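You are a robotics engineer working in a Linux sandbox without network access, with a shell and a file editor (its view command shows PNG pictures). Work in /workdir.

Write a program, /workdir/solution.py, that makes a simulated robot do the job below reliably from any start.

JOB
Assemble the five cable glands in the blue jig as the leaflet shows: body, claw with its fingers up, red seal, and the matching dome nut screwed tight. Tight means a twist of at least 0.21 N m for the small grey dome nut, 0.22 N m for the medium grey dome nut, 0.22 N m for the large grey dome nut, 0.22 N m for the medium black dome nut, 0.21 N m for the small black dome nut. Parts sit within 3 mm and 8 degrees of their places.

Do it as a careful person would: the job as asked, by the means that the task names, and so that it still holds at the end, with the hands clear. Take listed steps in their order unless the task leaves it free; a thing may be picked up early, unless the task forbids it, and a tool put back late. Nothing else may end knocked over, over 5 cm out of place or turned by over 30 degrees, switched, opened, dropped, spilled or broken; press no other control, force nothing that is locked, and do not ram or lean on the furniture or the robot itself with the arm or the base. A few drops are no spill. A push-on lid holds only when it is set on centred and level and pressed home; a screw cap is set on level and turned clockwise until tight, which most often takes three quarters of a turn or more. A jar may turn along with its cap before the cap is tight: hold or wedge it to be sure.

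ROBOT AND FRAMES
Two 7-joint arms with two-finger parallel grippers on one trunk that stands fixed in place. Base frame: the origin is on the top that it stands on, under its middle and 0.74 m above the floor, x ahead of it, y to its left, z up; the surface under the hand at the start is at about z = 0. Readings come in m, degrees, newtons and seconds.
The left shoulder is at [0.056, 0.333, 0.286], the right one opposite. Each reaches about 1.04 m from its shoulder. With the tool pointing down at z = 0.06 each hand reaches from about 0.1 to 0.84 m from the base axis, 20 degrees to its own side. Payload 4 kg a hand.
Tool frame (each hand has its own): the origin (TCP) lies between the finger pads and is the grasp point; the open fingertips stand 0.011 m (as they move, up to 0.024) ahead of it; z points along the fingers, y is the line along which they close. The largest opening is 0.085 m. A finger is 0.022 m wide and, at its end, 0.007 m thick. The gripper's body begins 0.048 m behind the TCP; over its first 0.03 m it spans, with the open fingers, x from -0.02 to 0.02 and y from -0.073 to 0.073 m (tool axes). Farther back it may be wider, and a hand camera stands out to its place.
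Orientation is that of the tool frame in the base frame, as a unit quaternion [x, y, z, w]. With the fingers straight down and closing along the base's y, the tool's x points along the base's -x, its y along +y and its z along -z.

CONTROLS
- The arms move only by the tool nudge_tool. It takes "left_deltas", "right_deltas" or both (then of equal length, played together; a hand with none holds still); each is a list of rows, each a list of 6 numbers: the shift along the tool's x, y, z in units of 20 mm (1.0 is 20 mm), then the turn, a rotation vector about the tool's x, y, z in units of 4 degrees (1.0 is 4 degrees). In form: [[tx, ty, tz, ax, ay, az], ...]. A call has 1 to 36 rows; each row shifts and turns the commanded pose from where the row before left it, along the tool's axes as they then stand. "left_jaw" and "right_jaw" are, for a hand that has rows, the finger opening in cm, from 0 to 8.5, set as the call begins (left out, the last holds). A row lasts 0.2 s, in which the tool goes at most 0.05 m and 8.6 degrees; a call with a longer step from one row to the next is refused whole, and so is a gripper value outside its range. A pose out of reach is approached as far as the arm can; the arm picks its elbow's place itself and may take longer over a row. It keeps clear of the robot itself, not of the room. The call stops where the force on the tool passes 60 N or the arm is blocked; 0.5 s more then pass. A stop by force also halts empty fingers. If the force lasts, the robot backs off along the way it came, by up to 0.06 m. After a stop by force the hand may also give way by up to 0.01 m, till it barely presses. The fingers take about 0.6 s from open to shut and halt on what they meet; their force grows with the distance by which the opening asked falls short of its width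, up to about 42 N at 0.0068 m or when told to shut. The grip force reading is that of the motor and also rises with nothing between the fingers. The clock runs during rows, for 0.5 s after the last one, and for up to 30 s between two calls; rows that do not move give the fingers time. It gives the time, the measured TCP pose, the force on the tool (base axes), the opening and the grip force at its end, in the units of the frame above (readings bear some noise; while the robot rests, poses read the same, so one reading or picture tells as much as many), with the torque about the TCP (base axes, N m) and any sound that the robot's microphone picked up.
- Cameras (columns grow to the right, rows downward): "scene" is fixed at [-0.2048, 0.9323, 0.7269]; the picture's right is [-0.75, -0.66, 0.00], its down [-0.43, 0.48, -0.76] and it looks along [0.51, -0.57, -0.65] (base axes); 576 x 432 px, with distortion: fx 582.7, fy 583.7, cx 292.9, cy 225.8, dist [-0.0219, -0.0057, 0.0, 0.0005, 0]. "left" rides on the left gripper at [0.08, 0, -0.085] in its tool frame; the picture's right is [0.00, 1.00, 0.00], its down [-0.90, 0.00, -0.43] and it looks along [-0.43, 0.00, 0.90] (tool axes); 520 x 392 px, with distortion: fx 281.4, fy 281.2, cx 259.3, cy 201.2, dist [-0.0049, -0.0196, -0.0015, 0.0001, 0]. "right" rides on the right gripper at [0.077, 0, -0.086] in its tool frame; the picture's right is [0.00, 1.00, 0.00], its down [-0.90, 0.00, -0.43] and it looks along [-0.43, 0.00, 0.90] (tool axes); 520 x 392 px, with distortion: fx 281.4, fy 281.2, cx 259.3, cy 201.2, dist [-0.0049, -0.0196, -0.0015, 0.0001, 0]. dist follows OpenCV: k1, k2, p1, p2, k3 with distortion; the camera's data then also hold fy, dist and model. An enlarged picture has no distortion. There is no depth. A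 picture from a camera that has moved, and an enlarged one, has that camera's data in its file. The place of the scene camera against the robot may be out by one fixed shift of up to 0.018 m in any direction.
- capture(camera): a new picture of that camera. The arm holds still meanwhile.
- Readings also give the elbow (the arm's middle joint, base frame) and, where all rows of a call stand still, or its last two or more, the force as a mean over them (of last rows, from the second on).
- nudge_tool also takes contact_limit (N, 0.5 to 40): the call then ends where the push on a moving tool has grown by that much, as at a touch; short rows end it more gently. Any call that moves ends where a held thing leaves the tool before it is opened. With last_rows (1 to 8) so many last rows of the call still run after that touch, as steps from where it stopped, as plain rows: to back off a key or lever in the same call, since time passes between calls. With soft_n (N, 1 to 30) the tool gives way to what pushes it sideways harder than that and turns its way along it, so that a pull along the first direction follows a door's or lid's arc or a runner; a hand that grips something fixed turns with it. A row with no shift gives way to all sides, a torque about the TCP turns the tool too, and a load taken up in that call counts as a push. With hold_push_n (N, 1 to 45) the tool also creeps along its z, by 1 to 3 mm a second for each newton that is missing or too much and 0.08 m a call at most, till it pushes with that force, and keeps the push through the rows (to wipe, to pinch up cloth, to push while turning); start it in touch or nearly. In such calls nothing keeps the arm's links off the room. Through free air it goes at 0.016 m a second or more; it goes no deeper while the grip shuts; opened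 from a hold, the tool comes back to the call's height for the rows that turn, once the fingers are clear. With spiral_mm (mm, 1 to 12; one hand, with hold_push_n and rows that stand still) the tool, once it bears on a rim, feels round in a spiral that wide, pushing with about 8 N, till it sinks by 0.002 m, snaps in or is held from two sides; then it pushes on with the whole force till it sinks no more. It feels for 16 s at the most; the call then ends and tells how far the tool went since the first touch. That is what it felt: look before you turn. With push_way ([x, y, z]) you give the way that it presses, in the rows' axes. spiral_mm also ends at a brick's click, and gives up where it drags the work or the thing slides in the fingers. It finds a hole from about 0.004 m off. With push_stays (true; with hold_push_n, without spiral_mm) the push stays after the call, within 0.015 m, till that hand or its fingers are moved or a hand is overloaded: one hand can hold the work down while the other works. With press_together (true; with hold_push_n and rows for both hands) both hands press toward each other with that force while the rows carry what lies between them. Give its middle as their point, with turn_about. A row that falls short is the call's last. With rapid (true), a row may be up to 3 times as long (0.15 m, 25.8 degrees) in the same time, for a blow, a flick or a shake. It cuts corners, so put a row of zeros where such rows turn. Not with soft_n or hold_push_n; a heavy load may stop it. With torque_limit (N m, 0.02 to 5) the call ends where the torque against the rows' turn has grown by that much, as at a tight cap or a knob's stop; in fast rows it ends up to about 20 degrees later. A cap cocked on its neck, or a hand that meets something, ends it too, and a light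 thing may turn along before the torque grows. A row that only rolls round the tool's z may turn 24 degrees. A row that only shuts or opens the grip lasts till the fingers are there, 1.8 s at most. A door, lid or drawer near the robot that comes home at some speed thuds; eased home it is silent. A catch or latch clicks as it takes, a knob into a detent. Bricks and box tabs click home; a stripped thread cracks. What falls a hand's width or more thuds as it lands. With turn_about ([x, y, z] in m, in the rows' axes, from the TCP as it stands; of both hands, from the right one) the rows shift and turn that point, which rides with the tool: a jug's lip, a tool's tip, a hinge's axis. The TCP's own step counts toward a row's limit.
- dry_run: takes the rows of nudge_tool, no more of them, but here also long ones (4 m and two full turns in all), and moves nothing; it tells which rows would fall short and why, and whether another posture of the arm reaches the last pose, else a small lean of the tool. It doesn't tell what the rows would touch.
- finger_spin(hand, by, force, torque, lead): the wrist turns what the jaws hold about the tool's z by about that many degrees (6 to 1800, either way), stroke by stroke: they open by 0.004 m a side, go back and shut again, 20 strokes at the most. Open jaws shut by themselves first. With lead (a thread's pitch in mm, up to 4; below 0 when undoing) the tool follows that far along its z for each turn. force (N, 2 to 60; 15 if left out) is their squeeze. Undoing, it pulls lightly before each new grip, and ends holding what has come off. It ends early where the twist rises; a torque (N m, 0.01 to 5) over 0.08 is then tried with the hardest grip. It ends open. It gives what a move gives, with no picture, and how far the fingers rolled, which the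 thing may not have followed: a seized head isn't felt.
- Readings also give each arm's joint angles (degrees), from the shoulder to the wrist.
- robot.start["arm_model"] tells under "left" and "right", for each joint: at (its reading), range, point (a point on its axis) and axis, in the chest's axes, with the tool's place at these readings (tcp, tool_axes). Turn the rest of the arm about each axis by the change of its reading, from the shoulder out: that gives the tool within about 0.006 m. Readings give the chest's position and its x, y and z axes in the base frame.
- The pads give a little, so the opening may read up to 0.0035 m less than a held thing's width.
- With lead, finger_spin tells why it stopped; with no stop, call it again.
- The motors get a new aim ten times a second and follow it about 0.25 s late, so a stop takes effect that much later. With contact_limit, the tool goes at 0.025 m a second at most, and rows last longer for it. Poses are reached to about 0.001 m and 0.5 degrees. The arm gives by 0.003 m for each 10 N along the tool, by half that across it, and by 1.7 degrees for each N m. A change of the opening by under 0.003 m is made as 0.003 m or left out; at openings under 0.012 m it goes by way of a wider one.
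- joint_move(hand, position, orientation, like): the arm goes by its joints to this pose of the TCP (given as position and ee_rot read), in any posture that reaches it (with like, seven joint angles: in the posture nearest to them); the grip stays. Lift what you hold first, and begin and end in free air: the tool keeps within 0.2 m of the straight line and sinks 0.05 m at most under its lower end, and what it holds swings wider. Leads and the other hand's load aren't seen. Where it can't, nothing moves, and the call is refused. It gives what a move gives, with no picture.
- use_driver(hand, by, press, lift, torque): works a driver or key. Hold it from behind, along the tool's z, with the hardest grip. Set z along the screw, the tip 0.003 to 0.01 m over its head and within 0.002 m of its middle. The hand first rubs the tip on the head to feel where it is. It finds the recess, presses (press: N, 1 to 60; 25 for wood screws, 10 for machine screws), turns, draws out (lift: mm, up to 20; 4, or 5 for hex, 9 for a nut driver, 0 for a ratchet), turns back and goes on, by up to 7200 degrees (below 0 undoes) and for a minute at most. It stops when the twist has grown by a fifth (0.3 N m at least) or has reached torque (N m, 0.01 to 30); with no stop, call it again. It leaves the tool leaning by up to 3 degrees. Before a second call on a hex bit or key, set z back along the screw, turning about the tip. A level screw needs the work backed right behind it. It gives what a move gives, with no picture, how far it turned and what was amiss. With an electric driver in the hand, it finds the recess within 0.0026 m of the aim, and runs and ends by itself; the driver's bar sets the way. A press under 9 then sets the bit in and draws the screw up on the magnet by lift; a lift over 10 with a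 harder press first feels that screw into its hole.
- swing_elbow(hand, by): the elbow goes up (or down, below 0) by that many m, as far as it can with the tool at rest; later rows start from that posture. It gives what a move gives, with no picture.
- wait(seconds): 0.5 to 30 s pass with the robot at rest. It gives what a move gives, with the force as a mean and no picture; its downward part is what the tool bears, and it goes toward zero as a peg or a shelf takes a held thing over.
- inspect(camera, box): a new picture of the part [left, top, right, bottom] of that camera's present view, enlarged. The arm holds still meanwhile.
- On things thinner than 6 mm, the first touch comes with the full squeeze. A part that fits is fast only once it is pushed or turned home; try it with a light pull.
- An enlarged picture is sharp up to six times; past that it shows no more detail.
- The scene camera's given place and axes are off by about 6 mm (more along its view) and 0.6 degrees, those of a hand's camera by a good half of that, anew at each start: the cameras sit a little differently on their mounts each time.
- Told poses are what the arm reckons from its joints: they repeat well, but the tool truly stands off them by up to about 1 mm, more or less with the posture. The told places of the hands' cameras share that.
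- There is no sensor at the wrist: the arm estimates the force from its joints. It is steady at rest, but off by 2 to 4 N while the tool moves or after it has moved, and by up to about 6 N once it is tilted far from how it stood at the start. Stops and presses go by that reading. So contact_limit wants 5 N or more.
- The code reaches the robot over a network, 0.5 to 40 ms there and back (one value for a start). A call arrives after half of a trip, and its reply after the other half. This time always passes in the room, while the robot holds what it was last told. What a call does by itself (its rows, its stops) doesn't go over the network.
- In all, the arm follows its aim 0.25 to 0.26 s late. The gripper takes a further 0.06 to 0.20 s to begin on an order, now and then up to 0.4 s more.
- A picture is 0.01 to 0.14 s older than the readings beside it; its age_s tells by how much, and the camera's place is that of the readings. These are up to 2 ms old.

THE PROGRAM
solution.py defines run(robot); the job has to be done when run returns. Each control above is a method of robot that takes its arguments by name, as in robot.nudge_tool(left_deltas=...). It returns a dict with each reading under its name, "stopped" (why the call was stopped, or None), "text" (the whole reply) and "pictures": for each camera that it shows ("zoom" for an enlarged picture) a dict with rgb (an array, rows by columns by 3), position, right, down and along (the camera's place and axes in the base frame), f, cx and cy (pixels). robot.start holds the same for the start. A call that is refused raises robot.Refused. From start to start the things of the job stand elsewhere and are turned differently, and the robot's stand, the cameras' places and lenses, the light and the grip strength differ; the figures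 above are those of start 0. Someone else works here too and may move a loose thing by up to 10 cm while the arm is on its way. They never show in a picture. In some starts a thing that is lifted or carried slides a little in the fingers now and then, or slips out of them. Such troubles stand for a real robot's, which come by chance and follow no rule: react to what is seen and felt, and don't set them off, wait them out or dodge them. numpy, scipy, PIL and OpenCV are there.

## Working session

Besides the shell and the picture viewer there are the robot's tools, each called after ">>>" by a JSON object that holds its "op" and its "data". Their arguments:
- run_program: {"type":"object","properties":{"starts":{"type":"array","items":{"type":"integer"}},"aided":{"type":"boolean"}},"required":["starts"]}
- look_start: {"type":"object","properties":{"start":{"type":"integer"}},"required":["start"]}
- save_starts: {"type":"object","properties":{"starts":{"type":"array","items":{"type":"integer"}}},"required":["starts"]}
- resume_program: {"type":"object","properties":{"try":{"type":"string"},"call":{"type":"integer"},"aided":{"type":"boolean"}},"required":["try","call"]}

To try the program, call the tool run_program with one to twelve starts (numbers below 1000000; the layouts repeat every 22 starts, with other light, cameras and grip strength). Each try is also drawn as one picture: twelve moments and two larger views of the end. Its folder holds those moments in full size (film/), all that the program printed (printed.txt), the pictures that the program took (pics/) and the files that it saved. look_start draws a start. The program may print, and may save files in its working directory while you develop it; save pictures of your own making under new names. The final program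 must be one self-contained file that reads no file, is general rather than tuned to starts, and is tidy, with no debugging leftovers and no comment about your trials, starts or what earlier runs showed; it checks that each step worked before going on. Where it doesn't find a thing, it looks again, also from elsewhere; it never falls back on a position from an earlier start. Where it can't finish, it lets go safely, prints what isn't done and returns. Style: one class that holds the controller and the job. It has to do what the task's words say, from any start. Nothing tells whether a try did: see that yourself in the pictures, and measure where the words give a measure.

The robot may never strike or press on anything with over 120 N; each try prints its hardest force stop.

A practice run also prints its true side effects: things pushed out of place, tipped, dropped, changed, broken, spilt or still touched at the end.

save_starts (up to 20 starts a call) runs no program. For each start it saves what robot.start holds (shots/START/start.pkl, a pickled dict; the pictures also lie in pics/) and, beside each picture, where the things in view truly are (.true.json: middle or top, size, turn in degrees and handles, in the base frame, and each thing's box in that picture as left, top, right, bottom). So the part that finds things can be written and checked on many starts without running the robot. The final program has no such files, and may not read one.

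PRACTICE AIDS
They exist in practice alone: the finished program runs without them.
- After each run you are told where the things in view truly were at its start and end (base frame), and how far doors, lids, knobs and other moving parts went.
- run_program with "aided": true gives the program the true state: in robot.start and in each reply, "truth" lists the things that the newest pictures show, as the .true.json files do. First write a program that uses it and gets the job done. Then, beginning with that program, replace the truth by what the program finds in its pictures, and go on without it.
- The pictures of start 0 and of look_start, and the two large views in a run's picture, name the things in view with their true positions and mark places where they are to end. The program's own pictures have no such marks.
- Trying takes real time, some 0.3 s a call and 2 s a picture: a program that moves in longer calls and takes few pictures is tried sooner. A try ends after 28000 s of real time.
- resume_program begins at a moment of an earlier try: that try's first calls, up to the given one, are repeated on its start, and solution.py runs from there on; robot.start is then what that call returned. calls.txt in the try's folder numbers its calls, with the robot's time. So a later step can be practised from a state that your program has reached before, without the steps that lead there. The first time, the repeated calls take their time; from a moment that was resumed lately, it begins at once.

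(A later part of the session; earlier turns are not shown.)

View /tmp/m.png

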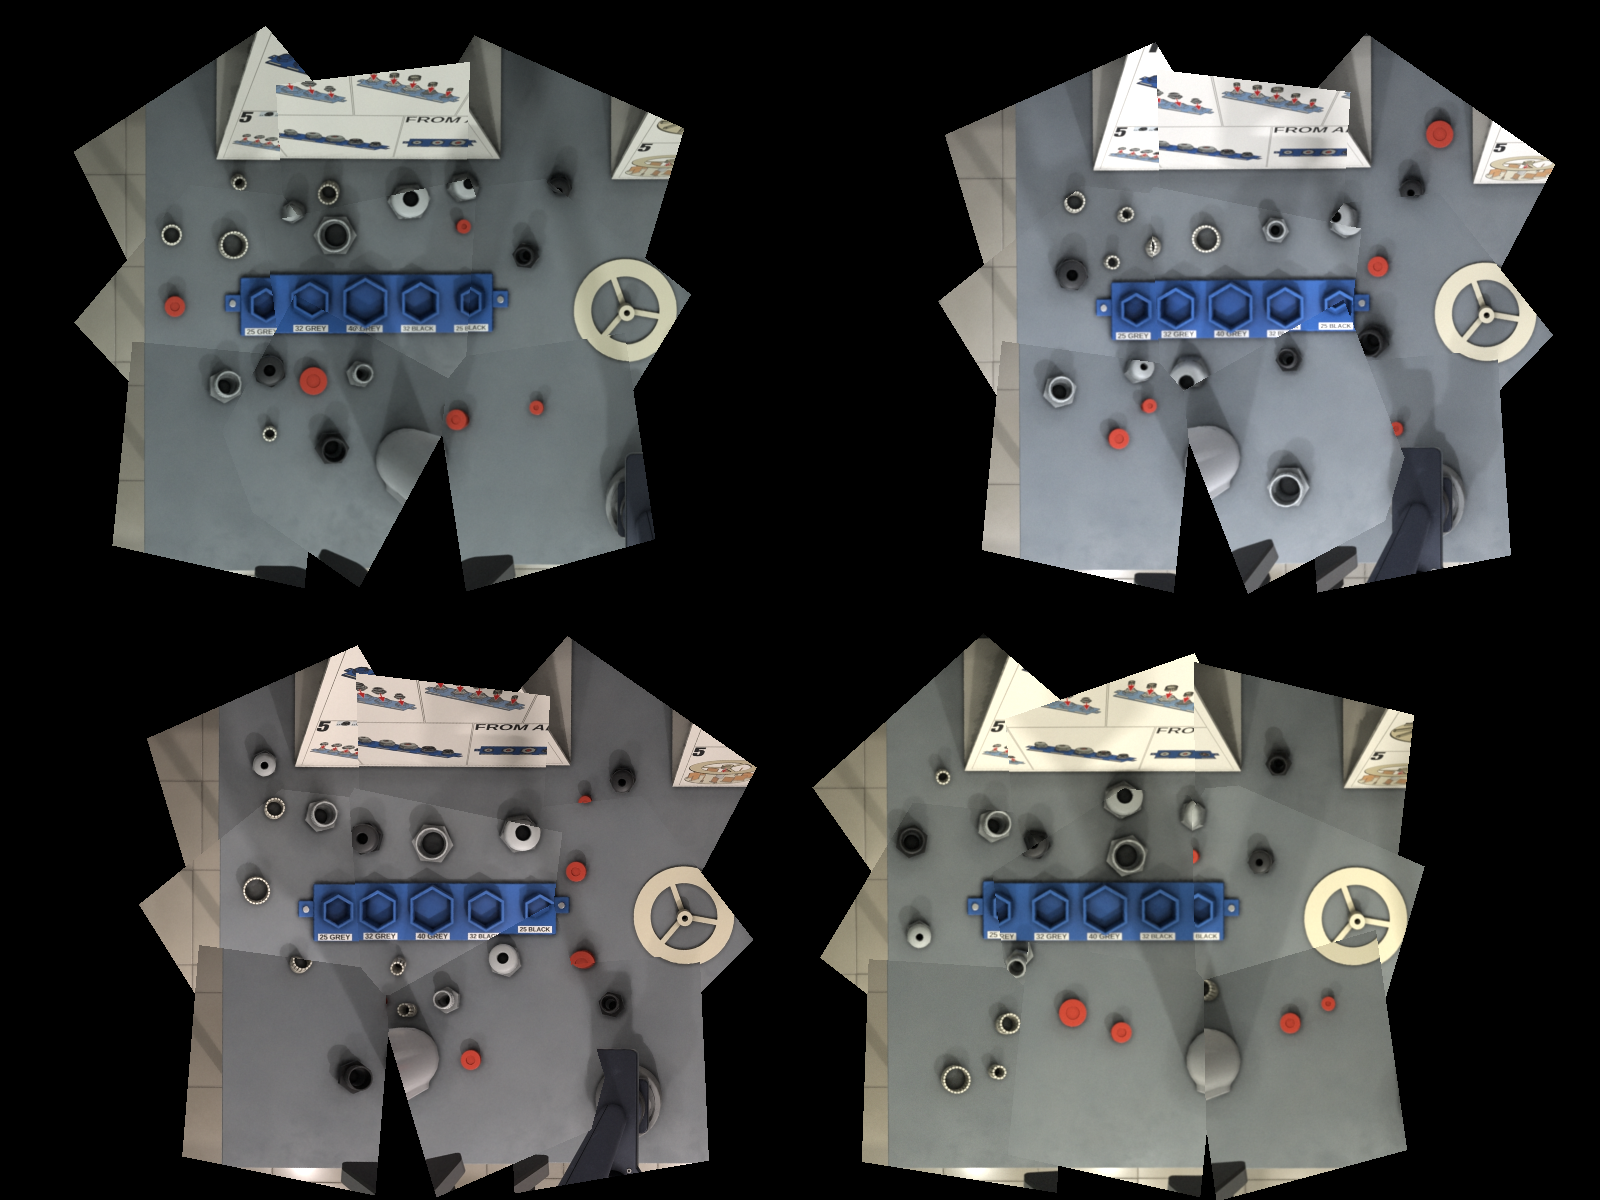

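```bash
cd /workdir && cat base.py | head -120; sed -n 1,200p runs/01[0-5]_start0/solution.py 2>/dev/null | grep -n "torque_limit" | head; for d in runs/01[0-5]*; do echo $d $(grep -c torque_limit $d/solution.py); done
```

```text
import numpy as np, pickle, time, cv2
from scipy.spatial.transform import Rotation as Rot

def ori(yaw, lean=0.0):
    c, s = np.cos(np.radians(yaw)), np.sin(np.radians(yaw))
    return np.array([[c, s, 0], [s, -c, 0], [0, 0, -1.0]]) @ Rot.from_rotvec([0, np.radians(lean), 0]).as_matrix()

def ext(w):
    return 0.011 + np.sqrt(0.0575**2 - (0.037 - (0.085 - w) / 2)**2) - 0.044

class B:
    def __init__(s, robot):
        s.r = robot; s.last = robot.start; s.truth = None
        s.model = pickle.load(open('/workdir/shots/4/start.pkl','rb'))['arm_model']['left'] if 'arm_model' not in s.last else s.last['arm_model']['left']
        if 'left_position' not in s.last: s.last = robot.wait(seconds=0.5)
        s.chest = np.array(s.last['chest position'])
        s.P, s.R = s.pose()
    def fk(s, q):
        m = s.model; R = np.eye(3); t = np.zeros(3); pts = []; ax = []
        for i in range(7):
            a = np.array(m['axis'][i]); a = a / np.linalg.norm(a); c = np.array(m['point'][i]) + s.chest
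            pts.append(R @ c + t); ax.append(R @ a)
            E = cv2.Rodrigues(a * np.radians(q[i] - m['at'][i]))[0]
            t = R @ (c - E @ c) + t; R = R @ E
        return R @ (np.array(m['tcp']) + s.chest) + t, R @ np.array(m['tool_axes']).T, np.array(pts), np.array(ax)
    def ik(s, p, R):
        W = p - 0.3095 * R[:, 2] - [0.06, 0.33, 0.2857]
        r = np.hypot(*W[:2]); d = np.clip(np.linalg.norm(W), 0.2, 0.73)
        q4 = np.pi - np.arccos((0.4208**2 + 0.3143**2 - d * d) / (2 * 0.4208 * 0.3143))
        q2 = np.arctan2(r, W[2]) - np.arctan2(0.3143 * np.sin(q4), 0.4208 + 0.3143 * np.cos(q4))
        psi = np.arctan2(W[1], W[0])
        A = Rot.from_euler('ZY', [psi, q2 + q4]).as_matrix().T @ R
        a, b_, c = Rot.from_matrix(A).as_euler('ZYZ')
        q = np.degrees([-psi, q2, 0, q4, a, b_, c + np.pi]); q[6] = (q[6] + 180) % 360 - 180
        q0 = q.copy()
        for _ in range(8):
            pp, RR, pts, ax = s.fk(q)
            e = np.r_[p - pp, Rot.from_matrix(R @ RR.T).as_rotvec() * 0.3]
            if np.linalg.norm(e) < 1e-4: break
            J = np.vstack([np.cross(ax, pp - pts).T, ax.T * 0.3]); J[:, 2] = 0
            q += np.degrees(J.T @ np.linalg.solve(J @ J.T + 1e-5 * np.eye(6), e))
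        return q, np.linalg.norm(e), q0
    def pose(s, h='left'):
        return np.array(s.last[h + '_position']), Rot.from_quat(s.last[h + '_ee_rot']).as_matrix()
    def rows(s, p1, R1, step=0.03, astep=7, n=None):
        p0, R0 = s.P, s.R
        rv = Rot.from_matrix(R0.T @ R1).as_rotvec()
        n = n or max(1, int(np.ceil(max(np.linalg.norm(p1 - p0) / step, np.degrees(np.linalg.norm(rv)) / astep))))
        return [[float(v) for v in [*((R0 @ Rot.from_rotvec(rv * i / n).as_matrix()).T @ (p1 - p0) / n / 0.02), *(np.degrees(rv) / n / 4)]] for i in range(n)]
    def show(s, tag=''):
        r = s.last; h = 'left'; p, R = s.pose()
        print(tag, 't', r['t'], 'z', p[2], 'err', np.round((p - s.P) * 1000, 1), np.round(np.degrees(Rot.from_matrix(R @ s.R.T).as_rotvec()), 1), 'F', r[h + '_contact_force'], 'T', r[h + '_ft_torque'], 'w', r[h + '_grip_width'], 'g', r[h + '_gripper_force'], 'J', np.round(r[h + '_joint angles']).astype(int).tolist(), r['stopped'] or '',
              {k: v for k, v in r.items() if not k.startswith(('left joints', 'right joints', 'left_', 'right_', 'chest', 'truth', 'pictures', 'text', 'stopped', 'arm_model')) and k != 't'} or '')
    def park(s):
        s.last = s.r.joint_move(hand='right', position=[0.37, -0.33, 0.35], orientation=Rot.from_matrix(ori(90)).as_quat().tolist(), like=[0, 0, 0, 95, 0, 85, 90])
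        print('park', s.last['right_position'], s.last['right_joint angles'], s.last['t'])
    def jm(s, p, R):
        p = np.array(p, float); q, e, q0 = s.ik(p, R)
        s.last = s.r.joint_move(hand='left', position=p.tolist(), orientation=Rot.from_matrix(R).as_quat().tolist(), like=q.tolist())
        s.P, s.R = p, R
        s.show('jm %s like %s' % (np.round(p, 3), np.round(q).astype(int).tolist()))
    def go(s, p, R=None, jaw=None, step=0.03, astep=7, n=None, tag='go', **kw):
        p = np.array(p, float); R = s.R if R is None else R
        a = {'left_deltas': s.rows(p, R, step, astep, n)}
        if jaw is not None: a['left_jaw'] = jaw * 100
        s.last = s.r.nudge_tool(**a, **kw)
        if s.last['stopped']:
            d = p - s.P; d /= max(np.linalg.norm(d), 1e-9); s.P = s.P + d * ((s.pose()[0] - s.P) @ d)
        else: s.P, s.R = p, R
        s.show(tag + ' ' + str(np.round(p, 4)))
    def jaw(s, w, n=1):
        s.last = s.r.nudge_tool(left_deltas=[[0] * 6] * n, left_jaw=w * 100); s.show('jaw %.4f' % w)
    def zoom(s, P, half, h='left'):
        p, R = s.pose(h)
        c = R.T @ (np.array(P) - p) - np.array([0.08, 0, -0.085])
        x, y, z = c[1], c @ [-0.903, 0, -0.43], c @ [-0.43, 0, 0.903]
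        u, v = 259.3 + 281.4 * x / z, 201.2 + 281.4 * y / z
        hw = max(281.4 * half / z, 44); hh = hw * 392 / 520
        u = np.clip(u, hw, 520 - hw); v = np.clip(v, hh, 392 - hh)
        r = s.r.inspect(camera=h, box=[int(u - hw), int(v - hh), int(u + hw), int(v + hh)])
        s.truth = r.get('truth')
        return r['pictures']['zoom']
    def tr(s, name):
        for t in s.truth or []:
            if name in t['name']: print('   TRUTH', {k: v for k, v in t.items() if k != 'size'})
    def pick(s, c, tip, w, yaw=90, lean=0, squeeze=0.003, gap=0.012):
        p, R = s.over(c, tip, w, yaw, lean)
        s.jm(p + [0, 0, 0.08], R)
        s.go(p, R, jaw=w + gap, step=0.02)
        s.jaw(max(w - squeeze, 0))
        s.go(p + [0, 0, 0.08], R)
        s.zoom(s.pose()[0] + R[:, 2] * 0.025, 0.04)
    def over(s, c, tip, w, yaw=90, lean=0):
        R = ori(yaw, lean); z = R[:, 2]
        return np.array([c[0], c[1], tip]) - z * ext(w), R
103:    for i in range(3): turn(60, 5, hold_push_n=5, torque_limit=0.3)
107:            turn(60, 5, hold_push_n=5, torque_limit=0.3)
runs/010_start0 2
runs/011_start0 0
runs/012_start0 1
runs/013_start1 0
runs/013_start2 0
runs/013_start3 0
runs/013_start5 0
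runs/013_start6 0
runs/013_start7 0
runs/014_start0 0
runs/015_start0 0
```

```bash
cd /workdir && sed -n 78,140p runs/010_start0/solution.py; echo ------; sed -n 78,140p runs/012_start0/solution.py; cut -c1-210 runs/012_start0/printed.txt | tail -22
```

```text
        hw = max(281.4 * half / z, 44); hh = hw * 392 / 520
        u = np.clip(u, hw, 520 - hw); v = np.clip(v, hh, 392 - hh)
        r = s.r.inspect(camera=h, box=[int(u - hw), int(v - hh), int(u + hw), int(v + hh)])
        s.truth = r.get('truth')
        return r['pictures']['zoom']
    def tr(s, name):
        for t in s.truth or []:
            if name in t['name']: print('   TRUTH', {k: v for k, v in t.items() if k != 'size'})
    def pick(s, c, tip, w, yaw=90, lean=0, squeeze=0.003, gap=0.012):
        p, R = s.over(c, tip, w, yaw, lean)
        s.jm(p + [0, 0, 0.08], R)
        s.go(p, R, jaw=w + gap, step=0.02)
        s.jaw(max(w - squeeze, 0))
        s.go(p + [0, 0, 0.08], R)
        s.zoom(s.pose()[0] + R[:, 2] * 0.025, 0.04)
    def over(s, c, tip, w, yaw=90, lean=0):
        R = ori(yaw, lean); z = R[:, 2]
        return np.array([c[0], c[1], tip]) - z * ext(w), R
def run(robot):
    b = B(robot); K = (0.2918, 0.4725)
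    b.P[:2] = K; b.R = ori(60)
    def turn(deg, n, dz=0, **kw):
        b.last = robot.nudge_tool(left_deltas=[[0, 0, dz / n / 0.02, 0, 0, deg / n / 4]] * n, **kw)
        b.P[2] = b.pose()[0][2]; b.R = b.pose()[1]
        b.show('turn %s' % deg); b.truth = b.last.get('truth'); b.tr('medium grey dome')
    for i in range(3): turn(60, 5, hold_push_n=5, torque_limit=0.3)
    for k in range(3):
        b.jaw(0.058); turn(-300, 15); b.jaw(0.036)
        for i in range(5):
            turn(60, 5, hold_push_n=5, torque_limit=0.3)
            if b.last['stopped']: break
        if b.last['stopped']: break
    b.zoom([*K, 0.04], 0.045); b.tr('medium grey dome'); b.tr('medium grey gland')
    for i in range(10): turn(3, 1)
------
        hw = max(281.4 * half / z, 44); hh = hw * 392 / 520
        u = np.clip(u, hw, 520 - hw); v = np.clip(v, hh, 392 - hh)
        r = s.r.inspect(camera=h, box=[int(u - hw), int(v - hh), int(u + hw), int(v + hh)])
        s.truth = r.get('truth')
        return r['pictures']['zoom']
    def tr(s, name):
        for t in s.truth or []:
            if name in t['name']: print('   TRUTH', {k: v for k, v in t.items() if k != 'size'})
    def pick(s, c, tip, w, yaw=90, lean=0, squeeze=0.003, gap=0.012):
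        p, R = s.over(c, tip, w, yaw, lean)
        s.jm(p + [0, 0, 0.08], R)
        s.go(p, R, jaw=w + gap, step=0.02)
        s.jaw(max(w - squeeze, 0))
        s.go(p + [0, 0, 0.08], R)
        s.zoom(s.pose()[0] + R[:, 2] * 0.025, 0.04)
    def over(s, c, tip, w, yaw=90, lean=0):
        R = ori(yaw, lean); z = R[:, 2]
        return np.array([c[0], c[1], tip]) - z * ext(w), R
def run(robot):
    b = B(robot); K = (0.2918, 0.4725)
    b.P[:2] = K
    def tz(n=4):
        v=[robot.wait(seconds=0.5) for _ in range(n)]
        return [r['left_ft_torque'][2] for r in v]
    print('rest', tz(8))
    b.jaw(0.058)
    b.last = robot.nudge_tool(left_deltas=[[0,0,0,0,0,-24/4]]*12+[[0,0,0,0,0,-12/4]]); b.show('back')
    b.jaw(0.034)
    b.last = robot.nudge_tool(left_deltas=[[0,0,0,0,0,24/4]]*10, hold_push_n=5, torque_limit=0.3); b.show('fwd')
    b.truth = b.last.get('truth'); b.tr('medium grey dome')
    b.jaw(0.058)
    b.last = robot.nudge_tool(left_deltas=[[0,0,0,0,0,-24/4]]*10); b.show('back')
    b.jaw(0.0)
    a=1350
    for i in range(24):
        d = 10
        b.last = robot.nudge_tool(left_deltas=[[0,0,1.5*d/360/20,0,0,d/4]]); a+=d
        tr=[t for t in b.last['truth'] if 'medium grey dome' in t['name'] or 'medium grey gland' in t['name']]
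        v=[b.last['left_ft_torque'][2]]+tz(3)
        R=b.pose()[1]
        print(a, 'yaw %.1f'%np.degrees(np.arctan2(R[1,0],R[0,0])), v, '%.2f'%np.mean(v), b.last['left_contact_force'], b.last['left_grip_width'], b.last['left_gripper_force'], [(t['yaw'],t['foot_top_z']) for t in tr], b.last['stopped'], b.last.get('sound'), [k for k in b.last if 'heard' in k or 'sound' in k or 'micro' in k])
1380 yaw 120.1 [-0.03, -0.02, -0.01, -0.02] -0.02 [0.6, -1.7, -0.5] 0.042 42.1 [(-152.0, [0.006, 0.037]), (-150.0, [0.028, 0.053])] None None []
1390 yaw 110.0 [0.05, 0.06, 0.06, 0.06] 0.06 [1.4, -2.1, -0.8] 0.042 41.7 [(-152.0, [0.006, 0.036]), (-160.0, [0.028, 0.053])] None None []
1400 yaw 99.8 [0.03, 0.0, -0.01, 0.0] 0.00 [0.5, -2.5, -0.2] 0.042 41.4 [(-152.0, [0.006, 0.036]), (-170.0, [0.027, 0.053])] None None []
1410 yaw 90.0 [0.2, 0.2, 0.21, 0.21] 0.20 [1.9, -3.1, 0.2] 0.042 41.2 [(-152.0, [0.006, 0.036]), (-180.0, [0.028, 0.053])] None None []
1420 yaw 80.2 [-0.02, -0.04, -0.03, -0.03] -0.03 [0.1, -1.1, -0.1] 0.042 41.8 [(-152.0, [0.006, 0.037]), (170.0, [0.027, 0.053])] None None []
1430 yaw 70.0 [0.0, -0.01, 0.0, 0.0] -0.00 [-0.4, -1.3, -0.5] 0.042 41.2 [(-152.0, [0.006, 0.036]), (160.0, [0.027, 0.052])] None None []
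1440 yaw 60.1 [0.05, 0.04, 0.04, 0.05] 0.04 [1.0, -1.6, 0.5] 0.042 41.5 [(-153.0, [0.006, 0.036]), (150.0, [0.027, 0.052])] None None []
1450 yaw 50.2 [0.12, 0.1, 0.1, 0.1] 0.11 [-0.2, -0.9, 0.9] 0.042 41.7 [(-153.0, [0.006, 0.036]), (140.0, [0.027, 0.052])] None None []
1460 yaw 40.7 [0.37, 0.29, 0.25, 0.22] 0.28 [-0.3, -0.8, -1.1] 0.042 41.6 [(-153.0, [0.006, 0.036]), (131.0, [0.027, 0.052])] None None []
1470 yaw 30.9 [0.46, 0.33, 0.29, 0.25] 0.33 [0.3, -1.9, -0.4] 0.042 41.4 [(-153.0, [0.006, 0.036]), (121.0, [0.027, 0.052])] None None []
1480 yaw 20.9 [0.63, 0.52, 0.47, 0.43] 0.51 [2.1, -0.8, 1.6] 0.042 41.7 [(-153.0, [0.006, 0.036]), (111.0, [0.027, 0.052])] None None []
1490 yaw 11.7 [0.85, 0.7, 0.63, 0.55] 0.68 [0.4, -1.4, -0.1] 0.042 41.9 [(-154.0, [0.006, 0.036]), (102.0, [0.027, 0.052])] None None []
1500 yaw 2.1 [1.14, 0.98, 0.89, 0.83] 0.96 [-0.1, -2.1, -0.4] 0.042 41.7 [(-154.0, [0.006, 0.036]), (92.0, [0.027, 0.052])] None None []
1510 yaw -7.7 [1.37, 1.14, 1.05, 0.97] 1.13 [1.0, -1.5, 1.0] 0.042 41.7 [(-154.0, [0.006, 0.036]), (83.0, [0.027, 0.052])] None None []
1520 yaw -17.4 [1.68, 1.51, 1.39, 1.29] 1.47 [1.5, -3.2, 1.7] 0.0424 41.8 [(-154.0, [0.006, 0.036]), (74.0, [0.027, 0.052])] None None []
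1530 yaw -26.7 [1.79, 1.62, 1.5, 1.39] 1.57 [1.3, -3.2, 1.9] 0.0424 42.0 [(-154.0, [0.006, 0.036]), (65.0, [0.027, 0.052])] None None []
1540 yaw -36.5 [1.82, 1.7, 1.58, 1.47] 1.64 [1.6, -2.7, 0.7] 0.0424 41.7 [(-155.0, [0.006, 0.036]), (55.0, [0.027, 0.052])] None None []
1550 yaw -47.2 [1.45, 1.37, 1.3, 1.24] 1.34 [-3.1, 1.9, -1.8] 0.0444 41.1 [(-154.0, [0.006, 0.036]), (49.0, [0.027, 0.052])] None None []
1560 yaw -57.5 [1.26, 1.19, 1.14, 1.07] 1.17 [-8.5, 7.0, -1.0] 0.0468 41.4 [(-154.0, [0.006, 0.036]), (48.0, [0.027, 0.052])] None None []
1570 yaw -67.2 [1.23, 1.17, 1.1, 1.06] 1.14 [-10.1, 12.5, -1.1] 0.048 42.0 [(-154.0, [0.006, 0.037]), (48.0, [0.027, 0.053])] None None []
1580 yaw -80.3 [-0.06, -0.05, -0.04, -0.05] -0.05 [-3.7, 7.8, 2.2] 0.0476 41.3 [(-151.0, [0.002, 0.047]), (50.0, [0.022, 0.063])] None None []
1590 yaw -90.2 [0.19, 0.19, 0.19, 0.19] 0.19 [-3.3, 3.2, -0.2] 0.0464 39.0 [(-157.0, [0.001, 0.051]), (44.0, [0.02, 0.066])] None None []
```

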